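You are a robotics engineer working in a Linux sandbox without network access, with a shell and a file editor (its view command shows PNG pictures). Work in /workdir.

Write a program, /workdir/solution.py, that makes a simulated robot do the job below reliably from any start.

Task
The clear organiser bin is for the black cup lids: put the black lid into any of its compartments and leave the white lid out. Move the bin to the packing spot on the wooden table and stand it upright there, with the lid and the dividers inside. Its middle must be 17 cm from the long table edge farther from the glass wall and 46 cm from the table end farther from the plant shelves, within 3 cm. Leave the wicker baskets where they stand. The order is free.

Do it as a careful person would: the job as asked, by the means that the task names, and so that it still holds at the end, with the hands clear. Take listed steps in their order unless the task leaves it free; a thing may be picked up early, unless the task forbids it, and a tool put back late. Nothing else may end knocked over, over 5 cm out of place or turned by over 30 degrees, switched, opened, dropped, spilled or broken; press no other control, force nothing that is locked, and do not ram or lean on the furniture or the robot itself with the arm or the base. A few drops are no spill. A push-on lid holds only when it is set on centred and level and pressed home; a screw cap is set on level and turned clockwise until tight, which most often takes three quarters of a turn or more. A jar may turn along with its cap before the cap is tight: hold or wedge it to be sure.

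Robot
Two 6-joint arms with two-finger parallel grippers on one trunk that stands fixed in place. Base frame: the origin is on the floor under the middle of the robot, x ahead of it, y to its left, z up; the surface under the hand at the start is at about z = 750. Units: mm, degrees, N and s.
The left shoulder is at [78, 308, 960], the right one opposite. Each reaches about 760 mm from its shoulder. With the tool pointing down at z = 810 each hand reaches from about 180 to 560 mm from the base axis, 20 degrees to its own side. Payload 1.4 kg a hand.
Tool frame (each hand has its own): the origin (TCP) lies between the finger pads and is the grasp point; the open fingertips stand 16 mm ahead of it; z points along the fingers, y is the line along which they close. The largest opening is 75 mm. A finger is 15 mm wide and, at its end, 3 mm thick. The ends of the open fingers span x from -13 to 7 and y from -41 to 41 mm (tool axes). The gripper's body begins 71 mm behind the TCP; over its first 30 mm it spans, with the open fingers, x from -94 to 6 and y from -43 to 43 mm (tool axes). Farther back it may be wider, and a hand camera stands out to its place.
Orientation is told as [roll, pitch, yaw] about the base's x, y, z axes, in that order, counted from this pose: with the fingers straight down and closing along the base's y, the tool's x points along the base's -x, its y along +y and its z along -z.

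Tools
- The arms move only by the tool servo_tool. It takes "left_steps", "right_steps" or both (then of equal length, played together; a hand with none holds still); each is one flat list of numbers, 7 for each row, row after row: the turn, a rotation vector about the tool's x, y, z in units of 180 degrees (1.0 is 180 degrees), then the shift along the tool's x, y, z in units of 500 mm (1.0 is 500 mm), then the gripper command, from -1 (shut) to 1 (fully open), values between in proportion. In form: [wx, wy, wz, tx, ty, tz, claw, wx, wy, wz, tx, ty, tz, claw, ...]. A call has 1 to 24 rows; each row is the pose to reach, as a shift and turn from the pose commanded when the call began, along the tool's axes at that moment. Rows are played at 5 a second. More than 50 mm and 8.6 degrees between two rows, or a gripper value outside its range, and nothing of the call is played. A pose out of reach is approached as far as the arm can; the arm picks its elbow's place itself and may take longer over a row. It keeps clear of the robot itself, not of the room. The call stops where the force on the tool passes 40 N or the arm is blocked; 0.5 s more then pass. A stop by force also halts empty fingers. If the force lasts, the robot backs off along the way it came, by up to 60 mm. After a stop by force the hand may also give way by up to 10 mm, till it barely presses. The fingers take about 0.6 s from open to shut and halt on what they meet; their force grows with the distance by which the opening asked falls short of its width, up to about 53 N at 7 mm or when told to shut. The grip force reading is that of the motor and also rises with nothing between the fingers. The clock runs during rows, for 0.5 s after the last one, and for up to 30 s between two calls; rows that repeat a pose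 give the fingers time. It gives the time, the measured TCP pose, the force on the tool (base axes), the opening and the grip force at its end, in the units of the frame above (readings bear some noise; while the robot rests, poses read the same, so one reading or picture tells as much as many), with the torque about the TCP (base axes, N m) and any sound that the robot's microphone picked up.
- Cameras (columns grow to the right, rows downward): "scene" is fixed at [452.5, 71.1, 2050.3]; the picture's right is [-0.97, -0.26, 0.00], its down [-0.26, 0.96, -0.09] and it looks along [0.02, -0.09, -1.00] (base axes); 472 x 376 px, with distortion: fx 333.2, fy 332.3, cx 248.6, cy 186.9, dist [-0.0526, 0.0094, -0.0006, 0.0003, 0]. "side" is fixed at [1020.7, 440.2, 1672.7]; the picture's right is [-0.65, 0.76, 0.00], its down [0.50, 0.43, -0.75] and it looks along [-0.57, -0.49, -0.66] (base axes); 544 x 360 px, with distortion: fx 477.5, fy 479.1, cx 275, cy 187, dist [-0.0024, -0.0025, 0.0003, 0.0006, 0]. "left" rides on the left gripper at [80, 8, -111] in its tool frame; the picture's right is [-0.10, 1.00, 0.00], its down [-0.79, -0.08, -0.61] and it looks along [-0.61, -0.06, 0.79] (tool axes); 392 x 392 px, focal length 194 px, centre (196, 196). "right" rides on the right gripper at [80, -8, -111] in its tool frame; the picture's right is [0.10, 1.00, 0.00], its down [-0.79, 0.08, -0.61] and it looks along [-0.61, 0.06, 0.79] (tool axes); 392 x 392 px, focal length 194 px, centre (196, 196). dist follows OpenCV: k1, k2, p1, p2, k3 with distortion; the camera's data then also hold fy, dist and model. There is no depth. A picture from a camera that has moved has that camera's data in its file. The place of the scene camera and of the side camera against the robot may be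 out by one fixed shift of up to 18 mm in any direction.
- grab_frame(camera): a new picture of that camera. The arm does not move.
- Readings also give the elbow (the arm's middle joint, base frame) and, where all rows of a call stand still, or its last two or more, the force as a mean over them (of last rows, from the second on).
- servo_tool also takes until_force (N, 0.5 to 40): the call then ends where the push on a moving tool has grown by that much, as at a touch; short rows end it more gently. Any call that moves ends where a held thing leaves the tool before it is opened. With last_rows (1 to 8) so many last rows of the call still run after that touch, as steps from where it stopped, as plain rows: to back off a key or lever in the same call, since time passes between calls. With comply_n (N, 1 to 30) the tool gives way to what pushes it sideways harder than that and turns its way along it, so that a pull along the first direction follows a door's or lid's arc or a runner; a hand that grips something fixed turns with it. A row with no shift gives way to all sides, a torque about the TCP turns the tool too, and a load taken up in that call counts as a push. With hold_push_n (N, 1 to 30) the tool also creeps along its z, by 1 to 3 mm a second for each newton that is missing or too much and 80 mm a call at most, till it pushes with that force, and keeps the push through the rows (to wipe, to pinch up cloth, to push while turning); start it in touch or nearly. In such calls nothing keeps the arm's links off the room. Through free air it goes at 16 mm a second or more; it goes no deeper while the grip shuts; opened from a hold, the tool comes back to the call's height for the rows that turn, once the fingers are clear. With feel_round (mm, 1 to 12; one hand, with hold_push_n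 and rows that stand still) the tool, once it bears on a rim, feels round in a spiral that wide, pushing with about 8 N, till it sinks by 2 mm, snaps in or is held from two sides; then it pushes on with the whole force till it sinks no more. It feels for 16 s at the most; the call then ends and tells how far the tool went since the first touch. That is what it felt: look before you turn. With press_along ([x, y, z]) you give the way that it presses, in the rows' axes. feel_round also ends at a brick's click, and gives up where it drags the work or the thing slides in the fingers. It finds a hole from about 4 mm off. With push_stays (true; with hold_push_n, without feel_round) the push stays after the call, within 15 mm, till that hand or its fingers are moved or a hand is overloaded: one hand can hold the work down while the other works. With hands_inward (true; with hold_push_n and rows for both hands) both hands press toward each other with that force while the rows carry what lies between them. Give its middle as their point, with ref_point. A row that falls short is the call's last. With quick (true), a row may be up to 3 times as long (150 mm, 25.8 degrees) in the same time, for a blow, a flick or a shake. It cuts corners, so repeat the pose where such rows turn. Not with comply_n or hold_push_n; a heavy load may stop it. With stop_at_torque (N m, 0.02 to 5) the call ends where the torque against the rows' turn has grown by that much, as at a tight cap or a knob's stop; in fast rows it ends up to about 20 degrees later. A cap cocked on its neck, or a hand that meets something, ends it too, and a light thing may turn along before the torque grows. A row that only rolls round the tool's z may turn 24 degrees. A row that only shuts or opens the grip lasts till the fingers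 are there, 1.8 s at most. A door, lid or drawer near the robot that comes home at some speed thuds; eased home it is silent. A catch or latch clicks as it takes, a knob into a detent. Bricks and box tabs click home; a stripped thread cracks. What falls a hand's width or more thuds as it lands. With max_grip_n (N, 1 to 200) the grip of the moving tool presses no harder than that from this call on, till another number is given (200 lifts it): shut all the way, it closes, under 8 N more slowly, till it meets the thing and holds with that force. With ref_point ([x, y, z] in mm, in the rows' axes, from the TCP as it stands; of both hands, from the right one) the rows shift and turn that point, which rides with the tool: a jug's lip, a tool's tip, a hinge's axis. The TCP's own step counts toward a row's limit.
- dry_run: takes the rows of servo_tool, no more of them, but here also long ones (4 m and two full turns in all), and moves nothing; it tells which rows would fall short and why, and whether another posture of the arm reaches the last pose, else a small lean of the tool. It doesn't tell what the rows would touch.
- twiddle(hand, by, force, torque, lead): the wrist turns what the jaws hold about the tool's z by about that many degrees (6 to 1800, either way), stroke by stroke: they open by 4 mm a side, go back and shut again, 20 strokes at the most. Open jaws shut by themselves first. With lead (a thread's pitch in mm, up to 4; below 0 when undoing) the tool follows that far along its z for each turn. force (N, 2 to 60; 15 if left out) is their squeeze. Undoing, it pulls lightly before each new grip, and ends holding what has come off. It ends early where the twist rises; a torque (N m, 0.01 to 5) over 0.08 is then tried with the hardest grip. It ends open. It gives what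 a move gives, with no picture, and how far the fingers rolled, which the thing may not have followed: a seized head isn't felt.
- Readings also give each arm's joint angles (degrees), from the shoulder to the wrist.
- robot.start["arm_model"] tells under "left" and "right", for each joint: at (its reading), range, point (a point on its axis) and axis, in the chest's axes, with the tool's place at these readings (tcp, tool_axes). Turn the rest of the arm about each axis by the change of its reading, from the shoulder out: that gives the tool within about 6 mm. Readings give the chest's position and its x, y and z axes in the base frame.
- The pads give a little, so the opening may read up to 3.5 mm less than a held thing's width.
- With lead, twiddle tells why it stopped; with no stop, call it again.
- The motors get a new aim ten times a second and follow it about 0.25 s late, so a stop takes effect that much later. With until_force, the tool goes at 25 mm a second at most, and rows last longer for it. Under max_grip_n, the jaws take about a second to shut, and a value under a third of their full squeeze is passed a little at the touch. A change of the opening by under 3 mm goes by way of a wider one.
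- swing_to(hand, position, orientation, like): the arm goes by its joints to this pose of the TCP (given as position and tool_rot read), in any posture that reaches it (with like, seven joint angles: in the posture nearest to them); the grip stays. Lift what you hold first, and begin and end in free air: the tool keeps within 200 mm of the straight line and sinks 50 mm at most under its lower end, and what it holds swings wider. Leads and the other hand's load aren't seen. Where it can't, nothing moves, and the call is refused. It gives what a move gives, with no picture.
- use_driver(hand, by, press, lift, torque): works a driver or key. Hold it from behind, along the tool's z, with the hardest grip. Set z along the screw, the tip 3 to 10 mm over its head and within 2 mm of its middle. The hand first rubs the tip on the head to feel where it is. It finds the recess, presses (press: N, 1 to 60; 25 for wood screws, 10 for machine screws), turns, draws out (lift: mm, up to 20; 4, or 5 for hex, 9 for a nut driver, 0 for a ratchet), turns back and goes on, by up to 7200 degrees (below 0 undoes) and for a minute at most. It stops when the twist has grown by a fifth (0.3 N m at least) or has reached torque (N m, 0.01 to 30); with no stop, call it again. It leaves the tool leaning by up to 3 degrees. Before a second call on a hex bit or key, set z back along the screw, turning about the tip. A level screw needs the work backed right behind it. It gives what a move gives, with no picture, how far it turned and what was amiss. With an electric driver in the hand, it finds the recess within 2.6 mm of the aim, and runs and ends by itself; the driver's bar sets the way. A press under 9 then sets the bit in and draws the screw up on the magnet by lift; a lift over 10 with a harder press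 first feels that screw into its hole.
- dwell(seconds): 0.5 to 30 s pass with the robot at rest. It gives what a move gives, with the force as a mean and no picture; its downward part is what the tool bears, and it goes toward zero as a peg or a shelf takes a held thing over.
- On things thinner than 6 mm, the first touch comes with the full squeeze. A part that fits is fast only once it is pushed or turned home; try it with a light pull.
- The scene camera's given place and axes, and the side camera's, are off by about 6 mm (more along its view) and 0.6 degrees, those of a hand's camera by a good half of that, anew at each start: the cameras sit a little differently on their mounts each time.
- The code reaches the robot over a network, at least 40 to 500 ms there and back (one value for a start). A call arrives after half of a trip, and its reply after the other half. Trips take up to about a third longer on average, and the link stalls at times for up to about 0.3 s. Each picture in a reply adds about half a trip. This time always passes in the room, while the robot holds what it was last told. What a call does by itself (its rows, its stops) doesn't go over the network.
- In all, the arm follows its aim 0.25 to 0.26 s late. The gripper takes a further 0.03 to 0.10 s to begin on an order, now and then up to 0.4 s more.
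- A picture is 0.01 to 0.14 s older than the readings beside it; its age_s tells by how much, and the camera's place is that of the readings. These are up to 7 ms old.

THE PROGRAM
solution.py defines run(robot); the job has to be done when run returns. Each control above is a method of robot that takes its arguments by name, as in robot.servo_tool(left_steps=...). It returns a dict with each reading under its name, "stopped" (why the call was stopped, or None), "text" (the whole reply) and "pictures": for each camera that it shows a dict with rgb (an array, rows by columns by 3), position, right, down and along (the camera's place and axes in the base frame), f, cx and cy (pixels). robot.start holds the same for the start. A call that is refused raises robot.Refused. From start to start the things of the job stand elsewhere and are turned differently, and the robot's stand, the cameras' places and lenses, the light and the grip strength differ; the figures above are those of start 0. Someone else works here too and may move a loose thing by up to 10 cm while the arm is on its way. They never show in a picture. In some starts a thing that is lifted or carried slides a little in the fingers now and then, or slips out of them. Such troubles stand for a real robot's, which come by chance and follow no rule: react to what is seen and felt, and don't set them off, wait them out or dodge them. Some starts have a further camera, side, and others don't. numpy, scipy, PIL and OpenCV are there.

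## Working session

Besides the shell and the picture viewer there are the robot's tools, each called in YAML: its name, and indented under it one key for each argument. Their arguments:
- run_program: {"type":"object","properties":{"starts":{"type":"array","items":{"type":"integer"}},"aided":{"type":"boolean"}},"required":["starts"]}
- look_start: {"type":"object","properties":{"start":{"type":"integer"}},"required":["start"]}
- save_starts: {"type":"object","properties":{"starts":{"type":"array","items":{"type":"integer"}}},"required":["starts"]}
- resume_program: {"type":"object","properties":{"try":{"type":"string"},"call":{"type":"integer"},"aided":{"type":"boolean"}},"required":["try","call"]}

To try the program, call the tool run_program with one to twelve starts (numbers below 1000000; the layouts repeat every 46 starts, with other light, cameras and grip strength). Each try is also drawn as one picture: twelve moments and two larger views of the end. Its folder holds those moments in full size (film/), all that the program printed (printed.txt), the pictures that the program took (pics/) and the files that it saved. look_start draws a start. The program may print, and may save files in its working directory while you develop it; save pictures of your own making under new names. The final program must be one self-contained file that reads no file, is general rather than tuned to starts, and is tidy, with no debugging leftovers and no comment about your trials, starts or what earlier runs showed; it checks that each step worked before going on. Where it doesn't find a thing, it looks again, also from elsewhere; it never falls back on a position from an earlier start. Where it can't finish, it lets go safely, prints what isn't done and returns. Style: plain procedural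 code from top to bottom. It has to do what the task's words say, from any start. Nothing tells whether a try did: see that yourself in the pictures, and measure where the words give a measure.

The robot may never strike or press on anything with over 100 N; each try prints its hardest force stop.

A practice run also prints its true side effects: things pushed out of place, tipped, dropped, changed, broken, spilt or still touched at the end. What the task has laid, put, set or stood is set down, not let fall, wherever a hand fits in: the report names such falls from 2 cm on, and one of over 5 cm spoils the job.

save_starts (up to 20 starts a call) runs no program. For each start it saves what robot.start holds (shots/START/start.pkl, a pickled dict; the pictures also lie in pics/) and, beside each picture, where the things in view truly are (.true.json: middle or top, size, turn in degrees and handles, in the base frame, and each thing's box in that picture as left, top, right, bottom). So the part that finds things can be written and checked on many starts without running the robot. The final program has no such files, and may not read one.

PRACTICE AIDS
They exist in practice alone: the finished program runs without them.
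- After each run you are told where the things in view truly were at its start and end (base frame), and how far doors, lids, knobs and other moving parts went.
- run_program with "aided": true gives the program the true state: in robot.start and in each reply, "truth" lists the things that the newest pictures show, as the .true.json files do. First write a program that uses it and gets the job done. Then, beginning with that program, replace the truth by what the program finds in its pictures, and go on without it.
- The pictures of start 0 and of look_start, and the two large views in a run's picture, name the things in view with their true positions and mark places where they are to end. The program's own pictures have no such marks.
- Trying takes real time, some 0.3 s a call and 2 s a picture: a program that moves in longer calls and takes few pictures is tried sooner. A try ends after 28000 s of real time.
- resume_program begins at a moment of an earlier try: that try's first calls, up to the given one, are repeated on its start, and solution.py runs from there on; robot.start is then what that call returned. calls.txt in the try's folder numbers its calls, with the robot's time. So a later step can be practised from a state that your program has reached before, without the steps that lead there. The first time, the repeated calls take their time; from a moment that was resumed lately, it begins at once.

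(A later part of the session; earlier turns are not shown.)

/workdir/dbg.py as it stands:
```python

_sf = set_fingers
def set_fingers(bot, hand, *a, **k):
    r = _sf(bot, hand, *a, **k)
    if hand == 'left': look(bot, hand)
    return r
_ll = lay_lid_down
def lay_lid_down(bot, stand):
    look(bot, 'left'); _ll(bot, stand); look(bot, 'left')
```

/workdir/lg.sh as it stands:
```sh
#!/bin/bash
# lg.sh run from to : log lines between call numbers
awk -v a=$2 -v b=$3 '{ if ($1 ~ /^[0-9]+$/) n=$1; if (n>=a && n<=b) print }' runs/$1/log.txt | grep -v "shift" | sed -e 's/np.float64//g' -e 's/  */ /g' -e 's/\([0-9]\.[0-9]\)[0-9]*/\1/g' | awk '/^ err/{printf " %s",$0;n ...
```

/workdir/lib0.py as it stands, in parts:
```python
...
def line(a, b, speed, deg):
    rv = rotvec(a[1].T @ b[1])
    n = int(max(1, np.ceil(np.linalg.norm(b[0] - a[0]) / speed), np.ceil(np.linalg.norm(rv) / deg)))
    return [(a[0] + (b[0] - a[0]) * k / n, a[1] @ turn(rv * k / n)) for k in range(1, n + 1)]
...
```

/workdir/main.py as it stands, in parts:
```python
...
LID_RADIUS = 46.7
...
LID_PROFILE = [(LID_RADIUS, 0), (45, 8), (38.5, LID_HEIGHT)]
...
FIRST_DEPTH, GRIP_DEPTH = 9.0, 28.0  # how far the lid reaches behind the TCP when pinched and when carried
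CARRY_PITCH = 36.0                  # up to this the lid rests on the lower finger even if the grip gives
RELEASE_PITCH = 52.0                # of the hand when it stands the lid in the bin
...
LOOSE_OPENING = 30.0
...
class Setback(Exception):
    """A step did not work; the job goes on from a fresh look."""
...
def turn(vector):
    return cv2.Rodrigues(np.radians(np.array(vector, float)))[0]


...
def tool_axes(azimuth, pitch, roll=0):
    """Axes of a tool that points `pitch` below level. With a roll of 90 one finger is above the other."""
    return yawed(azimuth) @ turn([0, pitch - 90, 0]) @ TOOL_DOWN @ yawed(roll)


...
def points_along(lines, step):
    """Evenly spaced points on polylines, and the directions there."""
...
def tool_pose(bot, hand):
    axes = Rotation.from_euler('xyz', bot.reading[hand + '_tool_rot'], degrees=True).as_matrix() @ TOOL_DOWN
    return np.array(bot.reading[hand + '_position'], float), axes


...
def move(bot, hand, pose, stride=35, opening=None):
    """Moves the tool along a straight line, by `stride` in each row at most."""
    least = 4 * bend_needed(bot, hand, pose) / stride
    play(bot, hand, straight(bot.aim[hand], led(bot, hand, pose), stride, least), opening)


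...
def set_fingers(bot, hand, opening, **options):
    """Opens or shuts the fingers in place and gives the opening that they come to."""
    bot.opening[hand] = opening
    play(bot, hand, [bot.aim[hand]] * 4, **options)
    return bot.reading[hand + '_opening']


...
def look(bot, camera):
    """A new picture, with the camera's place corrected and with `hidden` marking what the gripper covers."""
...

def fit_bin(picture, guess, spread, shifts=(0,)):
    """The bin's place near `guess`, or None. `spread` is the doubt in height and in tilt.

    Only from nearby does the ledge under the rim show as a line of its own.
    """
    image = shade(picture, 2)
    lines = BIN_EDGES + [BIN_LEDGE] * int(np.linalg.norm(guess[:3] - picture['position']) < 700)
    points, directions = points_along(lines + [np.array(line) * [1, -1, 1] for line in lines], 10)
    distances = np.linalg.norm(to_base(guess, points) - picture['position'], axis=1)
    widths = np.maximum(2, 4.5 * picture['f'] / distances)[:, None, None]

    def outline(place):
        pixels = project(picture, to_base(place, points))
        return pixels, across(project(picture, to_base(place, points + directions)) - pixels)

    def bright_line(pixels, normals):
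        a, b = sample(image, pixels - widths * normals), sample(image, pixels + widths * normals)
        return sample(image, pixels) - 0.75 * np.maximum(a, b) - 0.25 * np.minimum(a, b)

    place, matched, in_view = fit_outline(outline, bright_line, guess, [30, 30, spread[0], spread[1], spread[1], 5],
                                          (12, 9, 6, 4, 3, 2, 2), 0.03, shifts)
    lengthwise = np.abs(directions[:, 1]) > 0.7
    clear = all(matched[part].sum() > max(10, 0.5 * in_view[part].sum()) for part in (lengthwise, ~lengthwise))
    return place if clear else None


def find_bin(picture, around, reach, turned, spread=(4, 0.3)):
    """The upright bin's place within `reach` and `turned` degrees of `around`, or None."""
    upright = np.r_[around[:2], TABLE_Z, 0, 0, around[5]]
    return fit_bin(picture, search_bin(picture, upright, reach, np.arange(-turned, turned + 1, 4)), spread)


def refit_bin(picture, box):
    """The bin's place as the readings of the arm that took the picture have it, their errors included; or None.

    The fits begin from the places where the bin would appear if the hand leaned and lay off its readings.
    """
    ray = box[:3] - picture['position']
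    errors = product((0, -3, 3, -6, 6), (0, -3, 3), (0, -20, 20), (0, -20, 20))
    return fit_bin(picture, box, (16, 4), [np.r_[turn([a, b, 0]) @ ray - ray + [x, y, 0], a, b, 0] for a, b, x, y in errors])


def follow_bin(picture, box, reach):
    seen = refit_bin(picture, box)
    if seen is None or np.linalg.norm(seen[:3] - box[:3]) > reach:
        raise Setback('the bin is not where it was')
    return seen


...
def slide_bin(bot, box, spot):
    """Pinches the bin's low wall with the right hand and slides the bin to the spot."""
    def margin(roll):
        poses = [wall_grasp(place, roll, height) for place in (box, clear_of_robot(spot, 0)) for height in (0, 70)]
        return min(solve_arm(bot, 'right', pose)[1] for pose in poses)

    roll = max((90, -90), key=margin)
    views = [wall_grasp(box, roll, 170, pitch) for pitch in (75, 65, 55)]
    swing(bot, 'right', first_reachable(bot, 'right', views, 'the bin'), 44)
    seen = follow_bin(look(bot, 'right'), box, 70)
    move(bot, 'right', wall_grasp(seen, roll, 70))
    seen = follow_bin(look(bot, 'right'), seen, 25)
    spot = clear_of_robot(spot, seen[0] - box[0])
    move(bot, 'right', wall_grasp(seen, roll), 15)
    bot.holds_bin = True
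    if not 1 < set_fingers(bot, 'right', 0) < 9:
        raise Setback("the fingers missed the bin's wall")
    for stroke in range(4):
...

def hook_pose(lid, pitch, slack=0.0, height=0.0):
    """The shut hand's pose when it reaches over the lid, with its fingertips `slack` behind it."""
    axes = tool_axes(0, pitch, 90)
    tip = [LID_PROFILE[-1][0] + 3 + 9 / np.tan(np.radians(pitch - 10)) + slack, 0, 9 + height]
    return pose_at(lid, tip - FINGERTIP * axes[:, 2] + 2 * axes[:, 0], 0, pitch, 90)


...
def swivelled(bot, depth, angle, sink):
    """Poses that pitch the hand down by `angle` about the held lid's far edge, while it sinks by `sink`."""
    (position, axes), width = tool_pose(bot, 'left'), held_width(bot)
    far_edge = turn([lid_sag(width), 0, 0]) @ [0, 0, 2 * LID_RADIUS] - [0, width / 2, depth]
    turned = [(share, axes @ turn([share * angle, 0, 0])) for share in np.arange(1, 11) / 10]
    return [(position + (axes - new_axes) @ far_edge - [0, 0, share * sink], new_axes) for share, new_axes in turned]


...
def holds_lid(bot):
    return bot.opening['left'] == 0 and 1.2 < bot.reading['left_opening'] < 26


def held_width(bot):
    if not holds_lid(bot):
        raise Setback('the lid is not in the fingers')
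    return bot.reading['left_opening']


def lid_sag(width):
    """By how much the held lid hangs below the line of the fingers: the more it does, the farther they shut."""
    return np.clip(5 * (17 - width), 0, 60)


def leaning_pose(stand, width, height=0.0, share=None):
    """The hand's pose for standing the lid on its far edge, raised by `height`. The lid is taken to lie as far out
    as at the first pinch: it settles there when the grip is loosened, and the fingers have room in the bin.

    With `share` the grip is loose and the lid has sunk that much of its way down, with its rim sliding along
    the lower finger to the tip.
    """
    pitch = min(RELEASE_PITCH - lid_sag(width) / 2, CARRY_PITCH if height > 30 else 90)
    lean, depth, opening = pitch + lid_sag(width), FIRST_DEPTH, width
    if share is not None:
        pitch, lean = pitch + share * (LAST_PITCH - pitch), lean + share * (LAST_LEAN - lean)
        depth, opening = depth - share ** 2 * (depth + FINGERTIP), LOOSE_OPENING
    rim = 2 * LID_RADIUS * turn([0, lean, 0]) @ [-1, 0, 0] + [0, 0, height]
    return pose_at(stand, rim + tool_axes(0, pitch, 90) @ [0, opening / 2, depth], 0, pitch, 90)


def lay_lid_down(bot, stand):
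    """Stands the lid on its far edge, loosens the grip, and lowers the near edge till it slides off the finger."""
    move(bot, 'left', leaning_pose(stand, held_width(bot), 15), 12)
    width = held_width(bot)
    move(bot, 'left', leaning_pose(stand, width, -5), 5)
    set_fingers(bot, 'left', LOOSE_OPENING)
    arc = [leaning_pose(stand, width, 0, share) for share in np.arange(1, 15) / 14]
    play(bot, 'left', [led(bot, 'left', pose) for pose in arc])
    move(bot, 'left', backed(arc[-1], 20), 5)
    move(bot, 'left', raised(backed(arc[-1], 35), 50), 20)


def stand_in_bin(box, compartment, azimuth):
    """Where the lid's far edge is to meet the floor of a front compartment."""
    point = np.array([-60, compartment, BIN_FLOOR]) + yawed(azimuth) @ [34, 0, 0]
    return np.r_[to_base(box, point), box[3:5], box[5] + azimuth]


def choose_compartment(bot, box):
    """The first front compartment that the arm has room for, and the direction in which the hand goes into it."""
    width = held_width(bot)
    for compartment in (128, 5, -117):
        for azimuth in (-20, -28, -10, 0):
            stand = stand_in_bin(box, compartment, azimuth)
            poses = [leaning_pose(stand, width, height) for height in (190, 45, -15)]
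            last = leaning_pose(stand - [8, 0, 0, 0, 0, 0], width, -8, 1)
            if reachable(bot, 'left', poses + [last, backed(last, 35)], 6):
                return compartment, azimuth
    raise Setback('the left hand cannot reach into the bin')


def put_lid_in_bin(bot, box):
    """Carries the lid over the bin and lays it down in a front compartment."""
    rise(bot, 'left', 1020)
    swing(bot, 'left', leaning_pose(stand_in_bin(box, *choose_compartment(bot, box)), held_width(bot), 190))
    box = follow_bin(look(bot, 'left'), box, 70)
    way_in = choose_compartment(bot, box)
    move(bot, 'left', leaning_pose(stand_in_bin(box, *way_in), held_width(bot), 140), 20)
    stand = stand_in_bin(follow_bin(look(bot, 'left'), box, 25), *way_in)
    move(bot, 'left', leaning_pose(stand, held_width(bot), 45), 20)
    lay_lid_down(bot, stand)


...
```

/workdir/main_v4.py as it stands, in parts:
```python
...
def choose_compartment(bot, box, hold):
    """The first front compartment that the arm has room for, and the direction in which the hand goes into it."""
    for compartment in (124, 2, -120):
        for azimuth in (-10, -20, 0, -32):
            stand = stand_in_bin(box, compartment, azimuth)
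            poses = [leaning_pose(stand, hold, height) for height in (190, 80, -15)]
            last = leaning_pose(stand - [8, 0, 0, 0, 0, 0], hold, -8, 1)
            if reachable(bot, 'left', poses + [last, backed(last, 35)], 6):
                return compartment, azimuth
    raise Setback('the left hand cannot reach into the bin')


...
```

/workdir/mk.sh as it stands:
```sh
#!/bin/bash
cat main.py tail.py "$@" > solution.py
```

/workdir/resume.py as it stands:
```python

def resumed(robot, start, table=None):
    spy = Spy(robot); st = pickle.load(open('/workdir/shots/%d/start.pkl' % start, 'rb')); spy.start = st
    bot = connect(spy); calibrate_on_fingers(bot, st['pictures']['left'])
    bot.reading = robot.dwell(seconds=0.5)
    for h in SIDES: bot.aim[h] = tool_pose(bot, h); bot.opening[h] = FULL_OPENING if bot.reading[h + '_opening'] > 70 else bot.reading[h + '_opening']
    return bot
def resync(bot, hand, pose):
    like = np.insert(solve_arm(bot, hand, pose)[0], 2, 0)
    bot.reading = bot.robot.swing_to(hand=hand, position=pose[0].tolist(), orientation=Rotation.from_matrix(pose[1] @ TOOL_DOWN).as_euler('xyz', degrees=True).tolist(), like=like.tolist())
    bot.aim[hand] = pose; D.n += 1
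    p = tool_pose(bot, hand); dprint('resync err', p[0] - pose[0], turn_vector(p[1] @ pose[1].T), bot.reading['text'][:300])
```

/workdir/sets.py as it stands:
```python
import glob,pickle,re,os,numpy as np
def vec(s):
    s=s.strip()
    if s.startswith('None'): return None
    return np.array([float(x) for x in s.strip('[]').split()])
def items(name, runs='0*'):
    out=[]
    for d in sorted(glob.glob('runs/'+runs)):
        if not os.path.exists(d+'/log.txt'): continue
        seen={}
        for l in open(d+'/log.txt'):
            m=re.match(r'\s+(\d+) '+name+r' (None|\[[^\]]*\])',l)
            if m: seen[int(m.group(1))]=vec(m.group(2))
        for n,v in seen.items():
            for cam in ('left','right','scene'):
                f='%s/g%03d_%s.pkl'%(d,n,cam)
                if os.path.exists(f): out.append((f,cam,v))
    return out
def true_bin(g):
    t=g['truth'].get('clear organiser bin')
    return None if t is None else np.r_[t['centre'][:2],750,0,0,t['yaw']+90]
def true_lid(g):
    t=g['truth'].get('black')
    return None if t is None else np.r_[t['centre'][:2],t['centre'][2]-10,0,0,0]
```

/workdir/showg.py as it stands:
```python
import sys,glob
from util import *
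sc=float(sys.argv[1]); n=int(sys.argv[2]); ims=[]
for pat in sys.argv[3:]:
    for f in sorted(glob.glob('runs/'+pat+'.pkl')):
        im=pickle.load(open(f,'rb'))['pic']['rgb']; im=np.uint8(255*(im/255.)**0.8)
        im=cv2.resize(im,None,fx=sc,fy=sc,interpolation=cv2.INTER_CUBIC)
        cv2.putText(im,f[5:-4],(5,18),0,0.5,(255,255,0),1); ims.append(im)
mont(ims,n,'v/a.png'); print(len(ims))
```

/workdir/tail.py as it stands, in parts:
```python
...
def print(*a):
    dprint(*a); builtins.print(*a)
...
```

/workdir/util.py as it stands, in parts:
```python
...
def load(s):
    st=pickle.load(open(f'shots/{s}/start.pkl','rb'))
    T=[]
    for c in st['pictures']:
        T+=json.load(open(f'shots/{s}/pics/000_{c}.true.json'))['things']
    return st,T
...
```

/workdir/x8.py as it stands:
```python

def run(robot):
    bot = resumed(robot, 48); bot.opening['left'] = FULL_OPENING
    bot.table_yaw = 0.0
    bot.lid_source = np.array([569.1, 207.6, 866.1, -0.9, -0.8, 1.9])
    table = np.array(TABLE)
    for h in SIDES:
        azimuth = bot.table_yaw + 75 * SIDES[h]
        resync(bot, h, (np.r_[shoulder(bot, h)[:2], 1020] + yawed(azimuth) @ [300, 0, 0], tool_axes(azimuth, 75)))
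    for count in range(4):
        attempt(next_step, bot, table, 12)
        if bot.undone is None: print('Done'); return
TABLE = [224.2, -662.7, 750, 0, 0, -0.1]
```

```bash
cd /workdir && cat > t83.py <<'E'
import sys,time,itertools,pickle,numpy as np,cv2
import main as M
from multiprocessing import Pool
np.set_printoptions(linewidth=200,suppress=True,precision=1)
cases=[c for c in pickle.load(open('bin_best2.pkl','rb'))]
fo=M.fit_outline
lines = M.BIN_EDGES + [M.BIN_LEDGE]
pts, dirs = M.points_along(lines + [np.array(line) * [1, -1, 1] for line in lines], 10)
L=np.abs(dirs[:,1])>0.7
def frac(pic,g):
    last={}
    def spy(*a):
        last['r']=fo(*a); return last['r']
    M.fit_outline=spy; M.refit_bin(pic,g); v,m,iv=last['r']
    if len(m)!=len(L): return v,0,0,0
    return v,m[L].sum()/max(1,iv[L].sum()),m[~L].sum()/max(1,iv[~L].sum()),m.sum()/max(1,iv.sum())
def job(c):
    pic=pickle.load(open(c['f'],'rb'))['pic']; g=c['scene']
    a=frac(pic,g); k=hash(c['f'])%4
    b=frac(pic,g+np.array([[90,0],[-90,0],[0,90],[0,-90]][k]+[0,0,0,0]))
    return "%s true %.2f %.2f %.2f | off-guess %s %.2f %.2f %.2f"%(c['f'][5:-4],*a[1:],'same' if np.abs(b[0]-a[0])[:3].max()<8 else 'FALSE',*b[1:])
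if __name__=='__main__':
    cv2.setNumThreads(1)
    with Pool(2) as p:
        for r in p.imap(job,cases): print(r,flush=True)
E
timeout 570 python t83.py
```

```text
024_start10/g070_left true 0.90 0.78 0.85 | off-guess FALSE 0.45 0.49 0.46
024_start11/g107_left true 0.86 0.76 0.83 | off-guess FALSE 0.46 0.35 0.42
024_start13/g075_left true 0.99 0.54 0.83 | off-guess FALSE 0.71 0.26 0.53
024_start13/g091_left true 0.89 0.59 0.76 | off-guess FALSE 0.79 0.36 0.55
024_start14/g092_left true 0.96 0.56 0.79 | off-guess FALSE 0.73 0.18 0.55
024_start15/g085_left true 0.93 0.60 0.79 | off-guess FALSE 0.49 0.32 0.42
024_start2/g082_left true 0.95 0.75 0.87 | off-guess FALSE 0.89 0.18 0.61
024_start20/g075_left true 0.84 0.66 0.78 | off-guess same 0.86 0.62 0.78
024_start21/g085_left true 0.85 0.73 0.80 | off-guess FALSE 0.80 0.16 0.57
024_start5/g096_left true 0.88 0.62 0.77 | off-guess same 0.88 0.51 0.73
024_start7/g075_left true 0.91 0.63 0.80 | off-guess same 0.92 0.67 0.81
024_start8/g070_left true 0.77 0.80 0.78 | off-guess FALSE 0.27 0.49 0.36
024_start8/g086_left true 0.94 0.69 0.83 | off-guess FALSE 0.82 0.47 0.70
029_start12/g074_left true 0.97 0.75 0.86 | off-guess FALSE 0.55 0.48 0.52
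029_start13/g098_left true 0.99 0.72 0.90 | off-guess FALSE 0.65 0.38 0.55
029_start3/g079_left true 0.78 0.59 0.71 | off-guess FALSE 0.50 0.37 0.45
029_start4/g074_left true 0.90 0.71 0.84 | off-guess FALSE 0.75 0.19 0.51
029_start5/g099_left true 0.81 0.66 0.76 | off-guess FALSE 0.62 0.48 0.56
029_start8/g076_left true 0.68 0.59 0.64 | off-guess FALSE 0.83 0.59 0.73
029_start9/g075_left true 0.82 0.77 0.80 | off-guess FALSE 0.78 0.27 0.63
031_start1/g077_left true 0.88 0.68 0.80 | off-guess FALSE 0.74 0.21 0.52
031_start10/g096_left true 0.77 0.59 0.69 | off-guess FALSE 0.73 0.65 0.70
031_start14/g097_left true 0.90 0.80 0.86 | off-guess FALSE 0.64 0.24 0.47
031_start15/g077_left true 0.83 0.66 0.76 | off-guess FALSE 0.38 0.48 0.41
031_start29/g098_left true 0.71 0.72 0.72 | off-guess FALSE 0.98 0.58 0.79
031_start32/g078_left true 0.83 0.65 0.76 | off-guess FALSE 0.73 0.14 0.55
031_start5/g079_left true 0.85 0.58 0.75 | off-guess FALSE 0.64 0.47 0.57
031_start6/g092_left true 0.83 0.85 0.84 | off-guess FALSE 0.58 0.18 0.41
032_start48/g076_left true 0.78 0.54 0.68 | off-guess FALSE 0.43 0.41 0.42
032_start49/g079_left true 0.86 0.53 0.73 | off-guess FALSE 0.86 0.28 0.67
032_start51/g079_left true 0.85 0.58 0.75 | off-guess FALSE 0.83 0.19 0.64
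032_start53/g081_left true 0.91 0.86 0.89 | off-guess FALSE 0.44 0.48 0.46
032_start55/g076_left true 0.85 0.63 0.76 | off-guess FALSE 0.46 0.28 0.37
032_start57/g071_left true 0.85 0.74 0.81 | off-guess FALSE 0.48 0.40 0.45
032_start59/g094_left true 0.98 0.63 0.84 | off-guess FALSE 0.93 0.33 0.66
032_start59/g106_left true 0.97 0.59 0.82 | off-guess FALSE 0.54 0.58 0.56
032_start62/g074_left true 0.81 0.60 0.73 | off-guess FALSE 0.49 0.24 0.38
032_start63/g074_left true 0.88 0.53 0.73 | off-guess FALSE 0.77 0.21 0.51
032_start64/g100_left true 0.98 0.71 0.87 | off-guess FALSE 0.68 0.26 0.50
032_start65/g076_left true 0.81 0.58 0.72 | off-guess FALSE 0.71 0.18 0.50
031_start1/g014_right true 1.00 0.96 0.99 | off-guess FALSE 0.69 0.22 0.50
031_start10/g016_right true 1.00 1.00 1.00 | off-guess FALSE 0.51 0.25 0.40
031_start14/g013_right true 1.00 0.97 0.99 | off-guess same 1.00 0.97 0.99
031_start14/g019_right true 1.00 0.98 0.99 | off-guess FALSE 0.79 0.39 0.62
031_start15/g014_right true 0.95 0.94 0.94 | off-guess FALSE 0.32 0.54 0.41
031_start29/g014_right true 1.00 0.98 0.99 | off-guess FALSE 0.53 0.40 0.48
031_start32/g014_right true 1.00 0.98 0.99 | off-guess FALSE 0.96 0.33 0.68
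031_start5/g014_right true 0.96 0.92 0.94 | off-guess FALSE 0.75 0.50 0.64
031_start6/g014_right true 0.90 0.92 0.91 | off-guess FALSE 0.85 0.18 0.57
032_start48/g013_right true 0.98 0.92 0.95 | off-guess same 0.98 0.92 0.95
032_start48/g019_right true 1.00 0.91 0.96 | off-guess FALSE 0.80 0.47 0.65
032_start49/g013_right true 0.98 0.88 0.94 | off-guess same 0.98 0.88 0.94
032_start49/g019_right true 0.98 0.93 0.96 | off-guess FALSE 0.97 0.22 0.63
032_start51/g013_right true 0.88 0.82 0.86 | off-guess same 0.88 0.82 0.86
032_start51/g019_right true 0.95 0.88 0.92 | off-guess FALSE 0.96 0.25 0.66
032_start53/g013_right true 1.00 0.88 0.95 | off-guess same 1.00 0.91 0.96
032_start53/g019_right true 1.00 0.92 0.97 | off-guess FALSE 0.44 0.33 0.40
032_start55/g014_right true 1.00 0.90 0.96 | off-guess FALSE 0.53 0.37 0.47
032_start57/g014_right true 1.00 0.98 0.99 | off-guess FALSE 0.97 0.58 0.79
032_start59/g013_right true 0.99 0.95 0.97 | off-guess same 0.99 0.94 0.97
032_start59/g019_right true 0.99 0.94 0.97 | off-guess FALSE 1.00 0.32 0.61
032_start62/g014_right true 0.97 0.79 0.90 | off-guess FALSE 0.83 0.48 0.67
032_start63/g014_right true 0.99 0.90 0.95 | off-guess FALSE 0.46 0.49 0.47
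032_start64/g014_right true 0.97 0.81 0.90 | off-guess FALSE 0.80 0.30 0.57
032_start65/g014_right true 0.99 0.93 0.97 | off-guess FALSE 0.46 0.25 0.38
```

```bash
cd /workdir && cat > t84.py <<'E'
import sys,time,itertools,pickle,numpy as np,cv2
import main as M
from sets import *
from multiprocessing import Pool
np.set_printoptions(linewidth=200,suppress=True,precision=1)
fo=M.fit_outline
def job(c):
    f,cam,v=c
    pic=pickle.load(open(f,'rb'))['pic']
    near=np.linalg.norm(v[:3]-pic['position'])<700
    lines = M.BIN_EDGES + [M.BIN_LEDGE]*int(near)
    pts, dirs = M.points_along(lines + [np.array(line) * [1, -1, 1] for line in lines], 10)
    L=np.abs(dirs[:,1])>0.7
    last={}
    def spy(*a):
        last['r']=fo(*a); return last['r']
    M.fit_outline=spy; M.fit_bin(pic,v,(16,4),[0]+[np.array(s) for s in ([8,0,0,0,0,0],[-8,0,0,0,0,0],[0,8,0,0,0,0],[0,-8,0,0,0,0],[0,0,15,0,0,0],[0,0,-15,0,0,0])]); w,m,iv=last['r']
    return cam,m[L].sum()/max(1,iv[L].sum()),m[~L].sum()/max(1,iv[~L].sum()),f[5:-4],iv[L].sum(),iv[~L].sum(),np.linalg.norm(v[:3]-pic['position'])
if __name__=='__main__':
    cv2.setNumThreads(1)
    cases=[c for r in ('029*','031*','032*','036*') for c in items('fit_bin',r) if c[2] is not None]
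    with Pool(2) as p: res=p.map(job,cases)
    for cam in ('left','right','scene'):
        rs=sorted([r for r in res if r[0]==cam],key=lambda r:min(r[1:3])); print(cam,len(rs),np.median([min(r[1:3]) for r in rs]))
        for r in rs[:12]: print('  %.2f %.2f %s %d %d %.0f'%r[1:])
E
timeout 570 python t84.py
```

```text
left 68 0.6294871794871795
  0.98 0.51 032_start59/g113_left 107 73 434
  0.98 0.51 032_start59/g137_left 107 74 433
  0.86 0.52 032_start49/g079_left 116 77 432
  0.78 0.53 032_start48/g076_left 107 72 447
  0.83 0.54 031_start32/g081_left 106 69 388
  0.82 0.54 032_start48/g086_left 108 72 442
  0.85 0.54 032_start51/g079_left 121 72 434
  0.98 0.54 032_start59/g125_left 108 72 432
  0.96 0.54 032_start59/g149_left 109 72 438
  0.88 0.54 032_start63/g074_left 104 83 423
  0.84 0.55 031_start5/g079_left 122 71 433
  0.81 0.55 032_start48/g096_left 108 74 443
right 73 0.9629629629629629
  0.96 0.79 032_start62/g014_right 93 63 386
  0.90 0.81 036_start82/g014_right 92 72 394
  0.97 0.81 032_start64/g014_right 74 59 369
  0.88 0.82 032_start51/g013_right 130 91 542
  0.97 0.87 036_start82/g016_right 39 30 278
  1.00 0.87 032_start53/g013_right 128 92 578
  0.95 0.88 032_start51/g019_right 86 64 385
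  0.98 0.88 032_start49/g013_right 128 100 559
  0.99 0.90 032_start55/g014_right 86 58 374
  0.97 0.90 029_start3/g019_right 89 69 394
  0.99 0.90 032_start63/g014_right 86 60 372
  0.90 0.92 031_start6/g014_right 91 60 385
scene 251 0.8796296296296297
  0.65 0.56 029_start9/g019_scene 108 108 1279
  0.86 0.61 029_start9/g010_scene 108 108 1279
  0.86 0.61 029_start9/g011_scene 108 108 1277
  0.80 0.65 031_start29/g118_scene 108 108 1245
  0.70 0.65 032_start55/g019_scene 108 108 1321
  0.89 0.67 031_start29/g010_scene 108 108 1328
  0.90 0.67 031_start29/g011_scene 108 108 1327
  0.69 1.00 029_start3/g038_scene 108 108 1137
  0.69 0.71 031_start29/g019_scene 108 108 1327
  0.69 0.72 031_start29/g028_scene 108 108 1244
  0.70 0.69 036_start55/g019_scene 108 108 1320
  0.69 0.76 031_start29/g022_scene 108 108 1247
```

```bash
cd /workdir && python - <<'E'
s = open('main.py').read()
def rep(a, b, n=1):
    global s
    assert s.count(a) == n, (s.count(a), a)
    s = s.replace(a, b)
rep('''def fit_bin(picture, guess, spread, shifts=(0,)):
    """The bin's place near `guess`, or None. `spread` is the doubt in height and in tilt.

    Only from nearby does the ledge under the rim show as a line of its own.
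''', '''def fit_bin(picture, guess, spread, least, shifts=(0,)):
    """The bin's place near `guess`, or None. `spread` is the doubt in height and in tilt.

    The share `least` of the edges of either direction must be seen. Only from nearby does the ledge under the rim
    show as a line of its own.
''')
rep("max(10, 0.5 * in_view[part].sum())", "max(10, least * in_view[part].sum())")
rep("np.arange(-turned, turned + 1, 4)), spread)", "np.arange(-turned, turned + 1, 4)), spread, 0.5)")
rep("def refit_bin(picture, box):", "def refit_bin(picture, box, least):")
rep('''    return fit_bin(picture, box, (16, 4), [np.r_[turn([a, b, 0]) @ ray - ray + [x, y, 0], a, b, 0] for a, b, x, y in errors])


def follow_bin(picture, box, reach):
    seen = refit_bin(picture, box)
''', '''    shifts = [np.r_[turn([a, b, 0]) @ ray - ray + [x, y, 0], a, b, 0] for a, b, x, y in errors]
    return fit_bin(picture, box, (16, 4), least, shifts)


def follow_bin(bot, hand, box, reach):
    """The bin's place from a new picture of a hand, in which a held lid hides some of the edges."""
    seen = refit_bin(look(bot, hand), box, 0.35 if hand == 'left' else 0.6)
''')
rep("seen = refit_bin(picture, box)\n", "seen = refit_bin(picture, box, 0.6)\n")
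rep("follow_bin(look(bot, 'right'), ", "follow_bin(bot, 'right', ", 2)
rep("follow_bin(look(bot, 'left'), ", "follow_bin(bot, 'left', ", 2)
# hook
rep('''def hook_pose(lid, pitch, slack=0.0, height=0.0):''', '''def hook_pose(bot, lid, pitch, slack=0.0, height=0.0):''')
rep('''    axes = tool_axes(0, pitch, 90)
    tip = [LID_PROFILE[-1][0] + 3''', '''    axes, top_radius = tool_axes(0, pitch, 90), LID_RADIUS + 2 if bot.upside_down else LID_PROFILE[-1][0]
    tip = [top_radius + 3''')
s = s.replace("hook_pose(lid, pitch", "hook_pose(bot, lid, pitch")
# hold
rep('''    (position, axes), width = tool_pose(bot, 'left'), held_width(bot)
    far_edge = turn([lid_sag(width), 0, 0]) @ [0, 0, 2 * LID_RADIUS] - [0, width / 2, depth]
''', '''    (position, axes), (width, sag) = tool_pose(bot, 'left'), lid_hold(bot)
    far_edge = turn([sag, 0, 0]) @ [0, 0, 2 * LID_RADIUS] - [0, width / 2, depth]
''')
rep('''def held_width(bot):
    if not holds_lid(bot):
        raise Setback('the lid is not in the fingers')
    return bot.reading['left_opening']


def lid_sag(width):
    """By how much the held lid hangs below the line of the fingers: the more it does, the farther they shut."""
    return np.clip(5 * (17 - width), 0, 60)


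def leaning_pose(stand, width, height=0.0, share=None):
''', '''def lid_hold(bot):
    """The opening of the fingers on the lid, and the angle by which the lid hangs below their line.

    The squeeze tips the lid towards its wide face, and the more it has, the farther the fingers are shut.
    """
    if not holds_lid(bot):
        raise Setback('the lid is not in the fingers')
    width = bot.reading['left_opening']
    return width, np.clip(5 * (17 - width), 0, 60) * (-1 if bot.upside_down else 1)


def leaning_pose(stand, hold, height=0.0, share=None):
''')
rep('''    pitch = min(RELEASE_PITCH - lid_sag(width) / 2, CARRY_PITCH if height > 30 else 90)
    lean, depth, opening = pitch + lid_sag(width), FIRST_DEPTH, width
''', '''    (opening, sag), depth = hold, FIRST_DEPTH
    pitch = min(RELEASE_PITCH - sag / 2, CARRY_PITCH + max(0, -sag) if height > 30 else 90)
    lean = pitch + sag
''')
rep('''    move(bot, 'left', leaning_pose(stand, held_width(bot), 15), 12)
    width = held_width(bot)
    move(bot, 'left', leaning_pose(stand, width, -5), 5)
    set_fingers(bot, 'left', LOOSE_OPENING)
    arc = [leaning_pose(stand, width, 0, share) for share in np.arange(1, 15) / 14]
''', '''    for height, stride in ((45, 20), (15, 12), (-5, 5)):
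        hold = lid_hold(bot)
        pose = leaning_pose(stand, hold, height)
        move(bot, 'left', pose, stride)
        if tool_pose(bot, 'left')[0][2] > pose[0][2] + 16 + max(0, -height):
            raise Setback('the lid is caught on its way down')
    set_fingers(bot, 'left', LOOSE_OPENING)
    arc = [leaning_pose(stand, hold, 0, share) for share in np.arange(1, 15) / 14]
''')
rep('''    width = held_width(bot)
    for compartment''', '''    hold = lid_hold(bot)
    for compartment''')
rep("leaning_pose(stand, width, height)", "leaning_pose(stand, hold, height)")
rep("0, 0, 0], width, -8, 1)", "0, 0, 0], hold, -8, 1)")
rep('''    stand = stand_in_bin(follow_bin(bot, 'left', box, 25), *way_in)
    move(bot, 'left', leaning_pose(stand, held_width(bot), 45), 20)
    lay_lid_down(bot, stand)
''', '''    lay_lid_down(bot, stand_in_bin(follow_bin(bot, 'left', box, 25), *way_in))
''')
s = s.replace("held_width(bot)", "lid_hold(bot)")
open('main.py', 'w').write(s)
E
grep -n "lid_sag\|held_width" main.py; ./mk.sh dbg.py resume.py x8.py; python -c "import main"
```

```text
(no output)
```

resume_program:
  try: "036_start48"
  call: 85
  aided: true

```text
start 48: the program ran to its end; ended at 278 s after 79 calls; force stops 0; side effects: none; picture: runs/039_start48/film.png
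truly, at the start (base frame, mm): cup lid middle [570.0, 220.0, 863.0], turned -90.0 degrees; clear organiser bin middle [620.0, -140.0, 838.0], turned -90.0 degrees; cup lid middle [469.0, 470.0, 759.0], turned -90.0 degrees; large basket lid middle [650.0, 300.0, 849.0], turned -90.0 degrees; short divider middle [618.0, -200.0, 818.0], turned 0.0 degrees; large lidded basket middle [650.0, 300.0, 797.0], turned -90.0 degrees; long divider middle [615.0, -140.0, 818.0], turned -90.0 degrees; short divider middle [618.0, -80.0, 818.0], turned 0.0 degrees
truly, at the end (base frame, mm): cup lid middle [339.0, -79.0, 763.0], turned -90.0 degrees; clear organiser bin middle [395.0, -198.0, 838.0], turned -90.0 degrees; wooden table top [670.0, 50.0, 750.0], turned -90.0 degrees; cup lid middle [469.0, 470.0, 759.0], turned -90.0 degrees
Done
```

```bash
cd /workdir && ./lg.sh 039_start48 5 200; python showg.py 1.0 5 '039_start48/g0[4-9]*left'
```

```text
 5 fit_bin [ 395.3 -203.7 754.4 -0.1 0. -0.1]
 5 find_lid [581.7 220.7 853. 0. 0. -0.1]
 7 169s swing left 24 p [499.7, 219.8, 994.2] F [-2.5, 2.0, -0.1] open 74.8 0.0 q [ 19 15 91 45 99 -73]   err [-2. -1. 2.6] [-0.5 -0.1 0. ]
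 TRUE large basket lid [650.0, 300.0, 849.0] yaw -90.0 tilt 0 [845.0, 853.0]
 TRUE large lidded basket [650.0, 300.0, 797.0] yaw -90.0 tilt 0 [750.0, 845.0]
 8 find_lid [581.7 216.7 885. 0. 0. -0.1]
 8 fit_lid [587.6 214.4 880.3 2.8 2. -0.1]
 8 fit_lid [587.3 214.1 869.6 0.7 -0.2 -0.1]
 8 find_cover_edge ((37.0), (1.9))
 10 174s swing left 6 p [617.1, 214.2, 940.6] F [0.9, -0.2, 2.1] open 15.3 0.0 q [ 16 40 70 36 100 -76]   err [-1.4 -2.1 3.8] [-0.3 -0.3 -0.3]
 11 fit_lid [582.7 216.5 861.2 0.6 -2.4 1.9]
 12 177s move left 6 p [638.9, 219.3, 905.0] F [5.9, -1.3, 0.5] open 0.0 32.0 q [ 15 44 72 28 101 -77]   err [ 0.4 -0.8 3.2] [-0.1 -0.4 -0. ]
 13 fit_lid [579.9 217.1 860.8 0.4 -3. 1.9]
 14 179s move left 3 p [636.3, 220.1, 888.7] F [0.6, -0.4, 1.4] open 0.0 31.7 q [ 15 45 75 24 100 -77]   err [ 0.2 -0.7 2.8] [-0. 0.1 -0. ]
 15 fit_lid [578.5 216.6 860.7 0.6 -3.3 1.9]
 16 181s move left 6 p [615.8, 220.0, 882.5] F [6.1, -1.3, -0.3] open 0.0 32.2 q [ 16 40 84 18 101 -76]   err [ 1.2 0.4 -2.5] [-0.2 -0.2 0.1]
 TRUE black [561.0, 219.0, 863.0] yaw -52.0 tilt 180 [853.0, 872.0]
 TRUE large basket lid [648.0, 300.0, 849.0] yaw -90.0 tilt 0 [845.0, 853.0]
 17 fit_lid [560.4 210.8 861.2 0.9 -3.4 1.9]
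 18 183s move left 2 p [613.4, 214.4, 882.7] F [2.0, 0.5, -1.8] open 0.0 31.8 q [ 16 40 84 19 102 -76]   err [-0. 0.2 -3.9] [-0.2 0.3 -0.1]
 19 184s move left 4 p [607.0, 214.0, 925.0] F [0.7, 0.4, -1.9] open 0.0 31.6 q [ 17 36 80 27 102 -76]   err [-0.8 0.5 -6.3] [-0.1 0.6 -0.2]
 21 187s swing left 6 p [476.1, 204.8, 993.2] F [4.7, -1.2, 1.9] open 74.6 0.0 q [ 24 10 99 40 104 -69]   err [ 3.7 -1.3 -1.6] [-0. 0.2 -0.4]
 TRUE black [558.0, 217.0, 863.0] yaw -53.0 tilt 180 [853.0, 872.0]
 22 find_lid [565.7 208.7 885. 0. 0. -0.1]
 22 fit_lid [567.7 208.2 879.6 1.2 1.6 -0.1]
 22 fit_lid [566.8 208.6 870.3 -0. -0.7 -0.1]
 22 find_cover_edge ((23.0), (-0.0))
 24 191s swing left 6 p [594.8, 209.2, 941.1] F [-3.0, 0.6, 0.0] open 22.0 0.1 q [ 17 34 80 32 100 -76]   err [-2.8 -1.4 3.3] [ 0.2 -0.2 -0. ]
 25 fit_lid [563.2 212.7 861.2 -0.6 -2.1 -0.1]
 26 194s move left 6 p [619.9, 213.7, 905.6] F [-5.6, 2.1, 1.0] open 0.0 0.1 q [ 16 40 79 24 99 -77]   err [ 0.7 -1.3 4.2] [-0.2 -0.5 0. ]
 27 fit_lid [560.6 212.8 860.3 -0.4 -2.8 -0.1]
 28 196s move left 3 p [617.2, 214.1, 887.7] F [0.6, -0.4, 1.5] open 0.0 0.1 q [ 16 40 83 20 99 -77]   err [ 0.2 -0.8 2.5] [ 0.1 -0. 0.1]
 29 fit_lid [559. 210.6 860.3 -0.2 -3. -0.1]
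 30 198s move left 2 p [611.0, 212.8, 883.0] F [5.9, -0.8, -0.7] open 0.0 0.1 q [ 16 39 86 18 100 -77]   err [ 1.8 0.2 -2.1] [-0. -0.3 0. ]
 TRUE black [555.0, 217.0, 863.0] yaw -53.0 tilt 180 [853.0, 872.0]
 31 fit_lid [554.7 208.8 861.3 -0.1 -3.1 -0.1]
 32 199s move left 1 p [608.3, 211.6, 882.9] F [3.4, -0.4, -1.2] open 0.0 0.1 q [ 16 39 86 18 100 -77]   err [ 0.4 0.8 -3.5] [0. 0.1 0. ]
 33 201s move left 5 p [601.7, 210.4, 925.4] F [0.1, -0.2, -2.6] open 0.0 0.1 q [ 17 35 82 27 100 -76]   err [-0.8 -0.5 -5.7] [0.1 0.9 0.1]
 35 204s swing left 6 p [470.2, 208.8, 993.9] F [1.6, 0.0, 0.3] open 75.0 0.1 q [ 23 8 101 40 102 -71]   err [ 3. -0.5 -1.4] [ 0. 0. -0.3]
 TRUE black [550.0, 216.0, 863.0] yaw -53.0 tilt 180 [853.0, 872.0]
 36 find_lid [557.7 208.7 885. 0. 0. -0.1]
 36 fit_lid [560.2 207.5 879.3 1.9 1.9 -0.1]
 36 fit_lid [559.5 208.1 870. 0.3 -0.8 -0.1]
 36 find_cover_edge ((14.0), (0.9))
 37 choose_grip namespace(azimuth=0, pitch=20, inset=(21.0))
 38 208s swing left 8 p [492.2, 205.9, 968.1] F [0.3, 0.5, 3.1] open 75.0 0.0 q [ 27 8 139 -36 116 -80]   err [1.5 0.1 4.3] [-0.5 -0.5 0.1]
 39 fit_lid [554.2 206.1 871. -1.5 -0.2 0.9]
 40 210s move left 3 p [485.1, 204.6, 910.4] F [0.4, 0.7, 4.7] open 75.0 0.0 q [ 27 18 144 -50 116 -78]   err [-0.7 -0.5 -0.2] [-0.2 -0.1 -0.2]
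 41 fit_lid [562.8 199.8 870.4 -0.3 0.2 0.9]
 42 213s move left 6 p [525.1, 198.5, 903.3] F [-3.3, 1.5, 0.8] open 75.0 0.1 q [ 26 26 134 -48 114 -80]   err [-0.5 0.1 2.3] [-0.4 -0.4 0. ]
 TRUE black [554.0, 216.0, 863.0] yaw -52.0 tilt 180 [853.0, 872.0]
 43 fit_lid [562.8 203.4 868.5 0.2 -0.1 0.9]
 44 215s move left 4 p [539.9, 199.1, 899.7] F [-5.2, 0.0, 2.7] open 75.0 0.0 q [ 24 29 132 -50 114 -81]   err [ 0.3 -2.9 4.9] [-0.3 -0.8 -0.3]
 45 218s pinch_lid left 10 p [539.0, 203.0, 902.8] F [-0.9, -0.4, -2.1] open 28.1 0.0 q [ 24 27 131 -46 114 -81] 
 46 220s set_fingers left 4 p [540.3, 202.2, 904.4] F [1.1, -0.4, -0.1] open 16.5 26.6 q [ 24 27 131 -46 114 -81] 
 TRUE black [585.0, 212.0, 877.0] yaw -54.0 tilt 162 [848.0, 907.0]
 TRUE large basket lid [660.0, 302.0, 849.0] yaw -88.0 tilt 0 [845.0, 853.0]
 TRUE large lidded basket [659.0, 301.0, 797.0] yaw -88.0 tilt 0 [750.0, 845.0]
 49 224s deepen_grip left 10 p [579.4, 202.9, 938.6] F [-4.4, 0.0, -1.7] open 16.2 26.4 q [ 18 35 75 41 100 -73] 
 50 226s set_fingers left 4 p [579.4, 203.3, 938.2] F [-4.8, 0.7, 0.2] open 24.5 0.1 q [ 18 36 75 41 100 -73] 
 TRUE black [602.0, 215.0, 889.0] yaw -67.0 tilt 124 [829.0, 949.0]
 52 227s move left 3 p [584.3, 202.1, 930.8] F [-3.8, 1.0, -0.3] open 24.5 0.1 q [ 18 37 74 41 100 -73]   err [-0.3 -0.8 2.8] [ 0.1 -0.1 0.1]
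 53 229s set_fingers left 4 p [585.0, 202.2, 930.0] F [-4.6, 1.5, -0.2] open 12.7 25.9 q [ 18 37 74 41 100 -73] 
 TRUE black [616.0, 212.0, 899.0] yaw -64.0 tilt 143 [852.0, 947.0]
 55 232s deepen_grip left 10 p [576.1, 201.7, 892.1] F [3.5, -0.1, 1.0] open 12.7 27.1 q [ 22 34 123 -46 112 -82] 
 56 234s move left 4 p [575.6, 202.7, 917.7] F [1.0, 1.3, 0.6] open 12.7 27.3 q [ 22 30 122 -40 111 -82]   err [-0.5 1. -4.4] [ 0.3 0.5 -0. ]
 58 236s move left 4 p [575.0, 203.9, 1014.9] F [0.6, 1.1, -3.0] open 12.6 27.2 q [ 22 16 114 -18 111 -82]   err [-0.6 1.2 -5.1] [0.1 0.2 0.1]
 59 choose_compartment (128, -20)
 60 239s swing left 12 p [305.2, -64.2, 1000.0] F [-1.9, 4.8, -1.9] open 12.4 25.7 q [ 68 22 80 55 113 -46]   err [-0.9 0.4 1.1] [-0.3 0.3 -0.3]
 TRUE black [347.0, -57.0, 970.0] yaw -86.0 tilt 145 [924.0, 1015.0]
 61 fit_bin [ 395.3 -232.1 778.4 -4.8 -1. 0.5]
 62 choose_compartment (128, -20)
 63 247s move left 3 p [301.4, -78.2, 960.2] F [1.3, -0.3, 2.3] open 12.0 26.5 q [ 69 23 89 42 112 -44]   err [0.2 0.1 1.2] [-0. 0. -0.1]
 TRUE black [345.0, -73.0, 930.0] yaw -88.0 tilt 150 [889.0, 970.0]
 64 fit_bin [ 391.8 -231.2 778.9 -4.8 -1.2 0.4]
 66 256s move left 5 p [296.8, -84.8, 863.6] F [-1.4, 5.7, 0.7] open 11.9 26.4 q [ 70 31 99 25 111 -44]   err [-2.1 0.3 -0.2] [ 0. -0.1 -0.1]
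 67 257s move left 3 p [302.0, -88.5, 839.1] F [-2.1, 7.7, 0.7] open 11.9 25.9 q [ 68 35 97 26 108 -44]   err [-0.1 -0.2 1.5] [-0.2 0. -0.2]
 68 259s move left 5 p [302.3, -91.2, 820.5] F [0.2, 0.5, 2.0] open 11.9 26.3 q [ 68 38 98 22 108 -44]   err [-0.3 -1.2 2.8] [-0.5 -0.2 0. ]
 69 260s set_fingers left 4 p [306.9, -94.4, 824.7] F [0.4, -1.6, 2.3] open 29.7 0.0 q [ 68 38 97 22 109 -44] 
 TRUE black [345.0, -83.0, 784.0] yaw -89.0 tilt 144 [739.0, 829.0]
 71 264s lay_lid_down left 14 p [293.9, -85.0, 839.8] F [1.9, -4.3, -1.2] open 30.1 0.0 q [ 70 33 102 20 112 -43] 
 72 266s move left 5 p [284.1, -78.9, 857.2] F [2.0, -4.0, -0.4] open 30.1 0.1 q [ 71 30 103 23 113 -42]   err [-0.2 1.2 -3.2] [ 0.1 0.3 -0. ]
 73 268s move left 4 p [275.8, -75.6, 919.6] F [-0.4, 3.1, -2.0] open 30.1 0.1 q [ 72 23 97 36 113 -41]   err [-1.2 0.9 -3.4] [ 0.4 0.3 -0.2]
 TRUE black [339.0, -79.0, 763.0] yaw -90.0 tilt 180 [754.0, 773.0]
 76 270s move left 4 p [276.7, -74.6, 996.4] F [0.3, 0.7, -3.5] open 30.1 0.0 q [ 72 21 82 53 113 -42]   err [ 0.9 1. -3.6] [ 0.4 0.3 -0. ]
 77 275s swing left 24 p [217.6, 575.6, 1014.4] F [3.9, 5.0, 2.6] open 70.1 0.0 q [-58 5 91 68 93 -5] 
 78 277s swing left 3 p [137.5, 592.5, 1018.1] F [1.9, 1.9, 2.0] open 74.0 0.0 q [-75 3 92 70 91 0]   err [-0.1 2.8 -1.9] [ 0.1 0.6 -0.1]
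 79 swing_to left [-0.4 1.9 -1.8]
 80 fit_bin [ 394.2 -203.2 754.6 -0.1 0.1 0.2]
 80 find_lid [337.2 -82.9 750. 0. 0. -0.1]
Done

10
```

View /workdir/v/a.png

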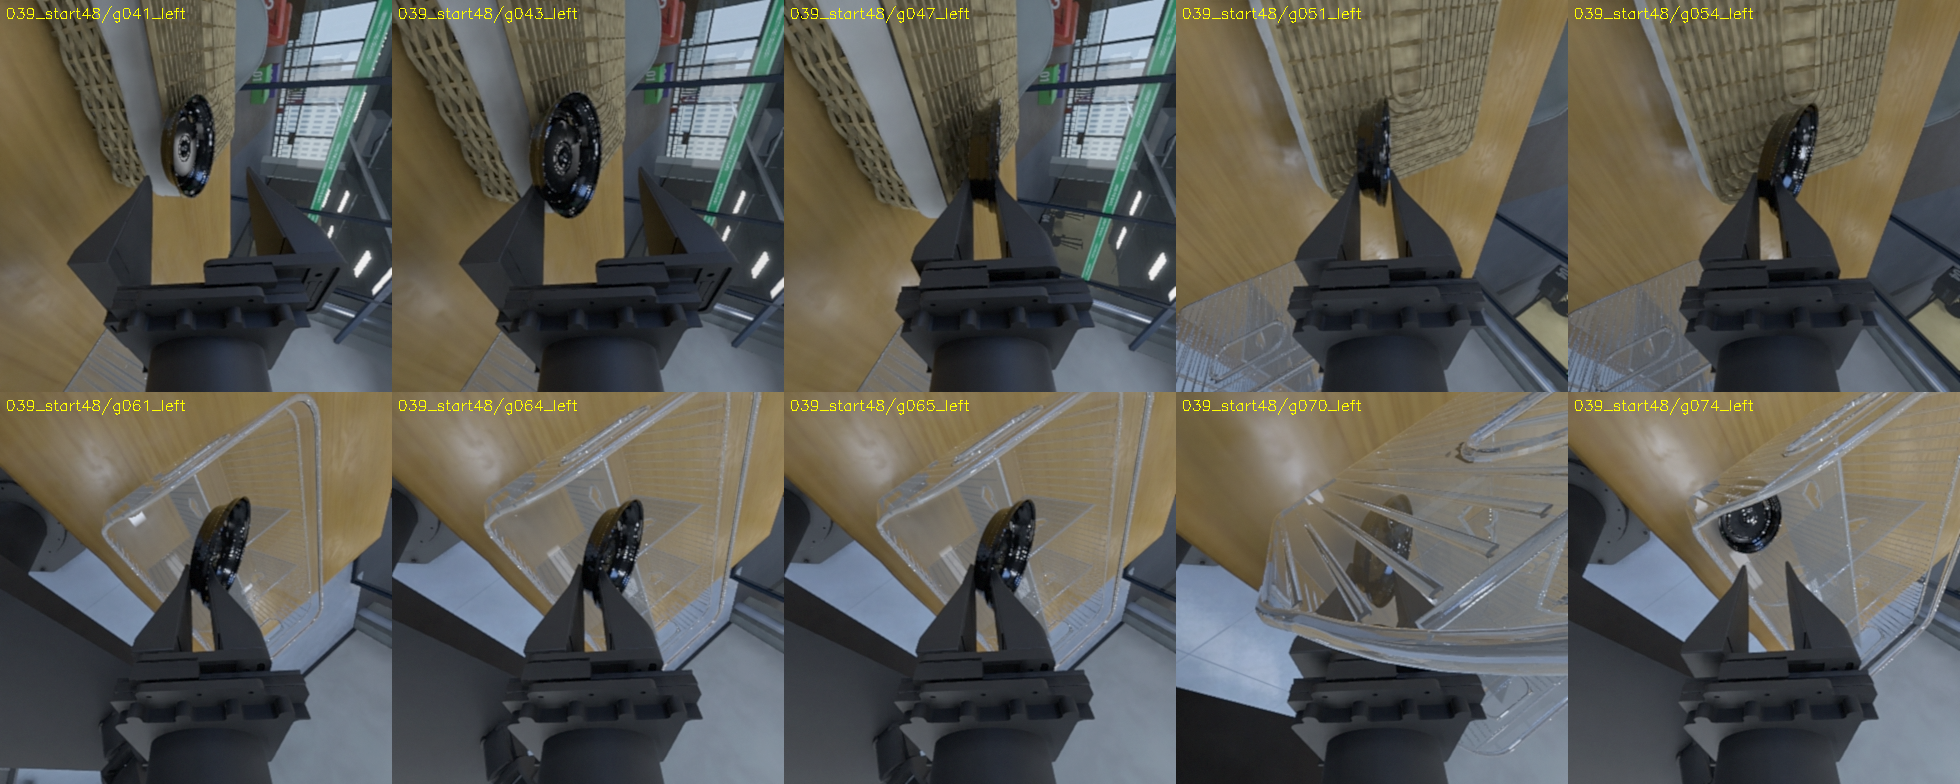

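```bash
cd /workdir && ./mk.sh
```

```text
(no output)
```

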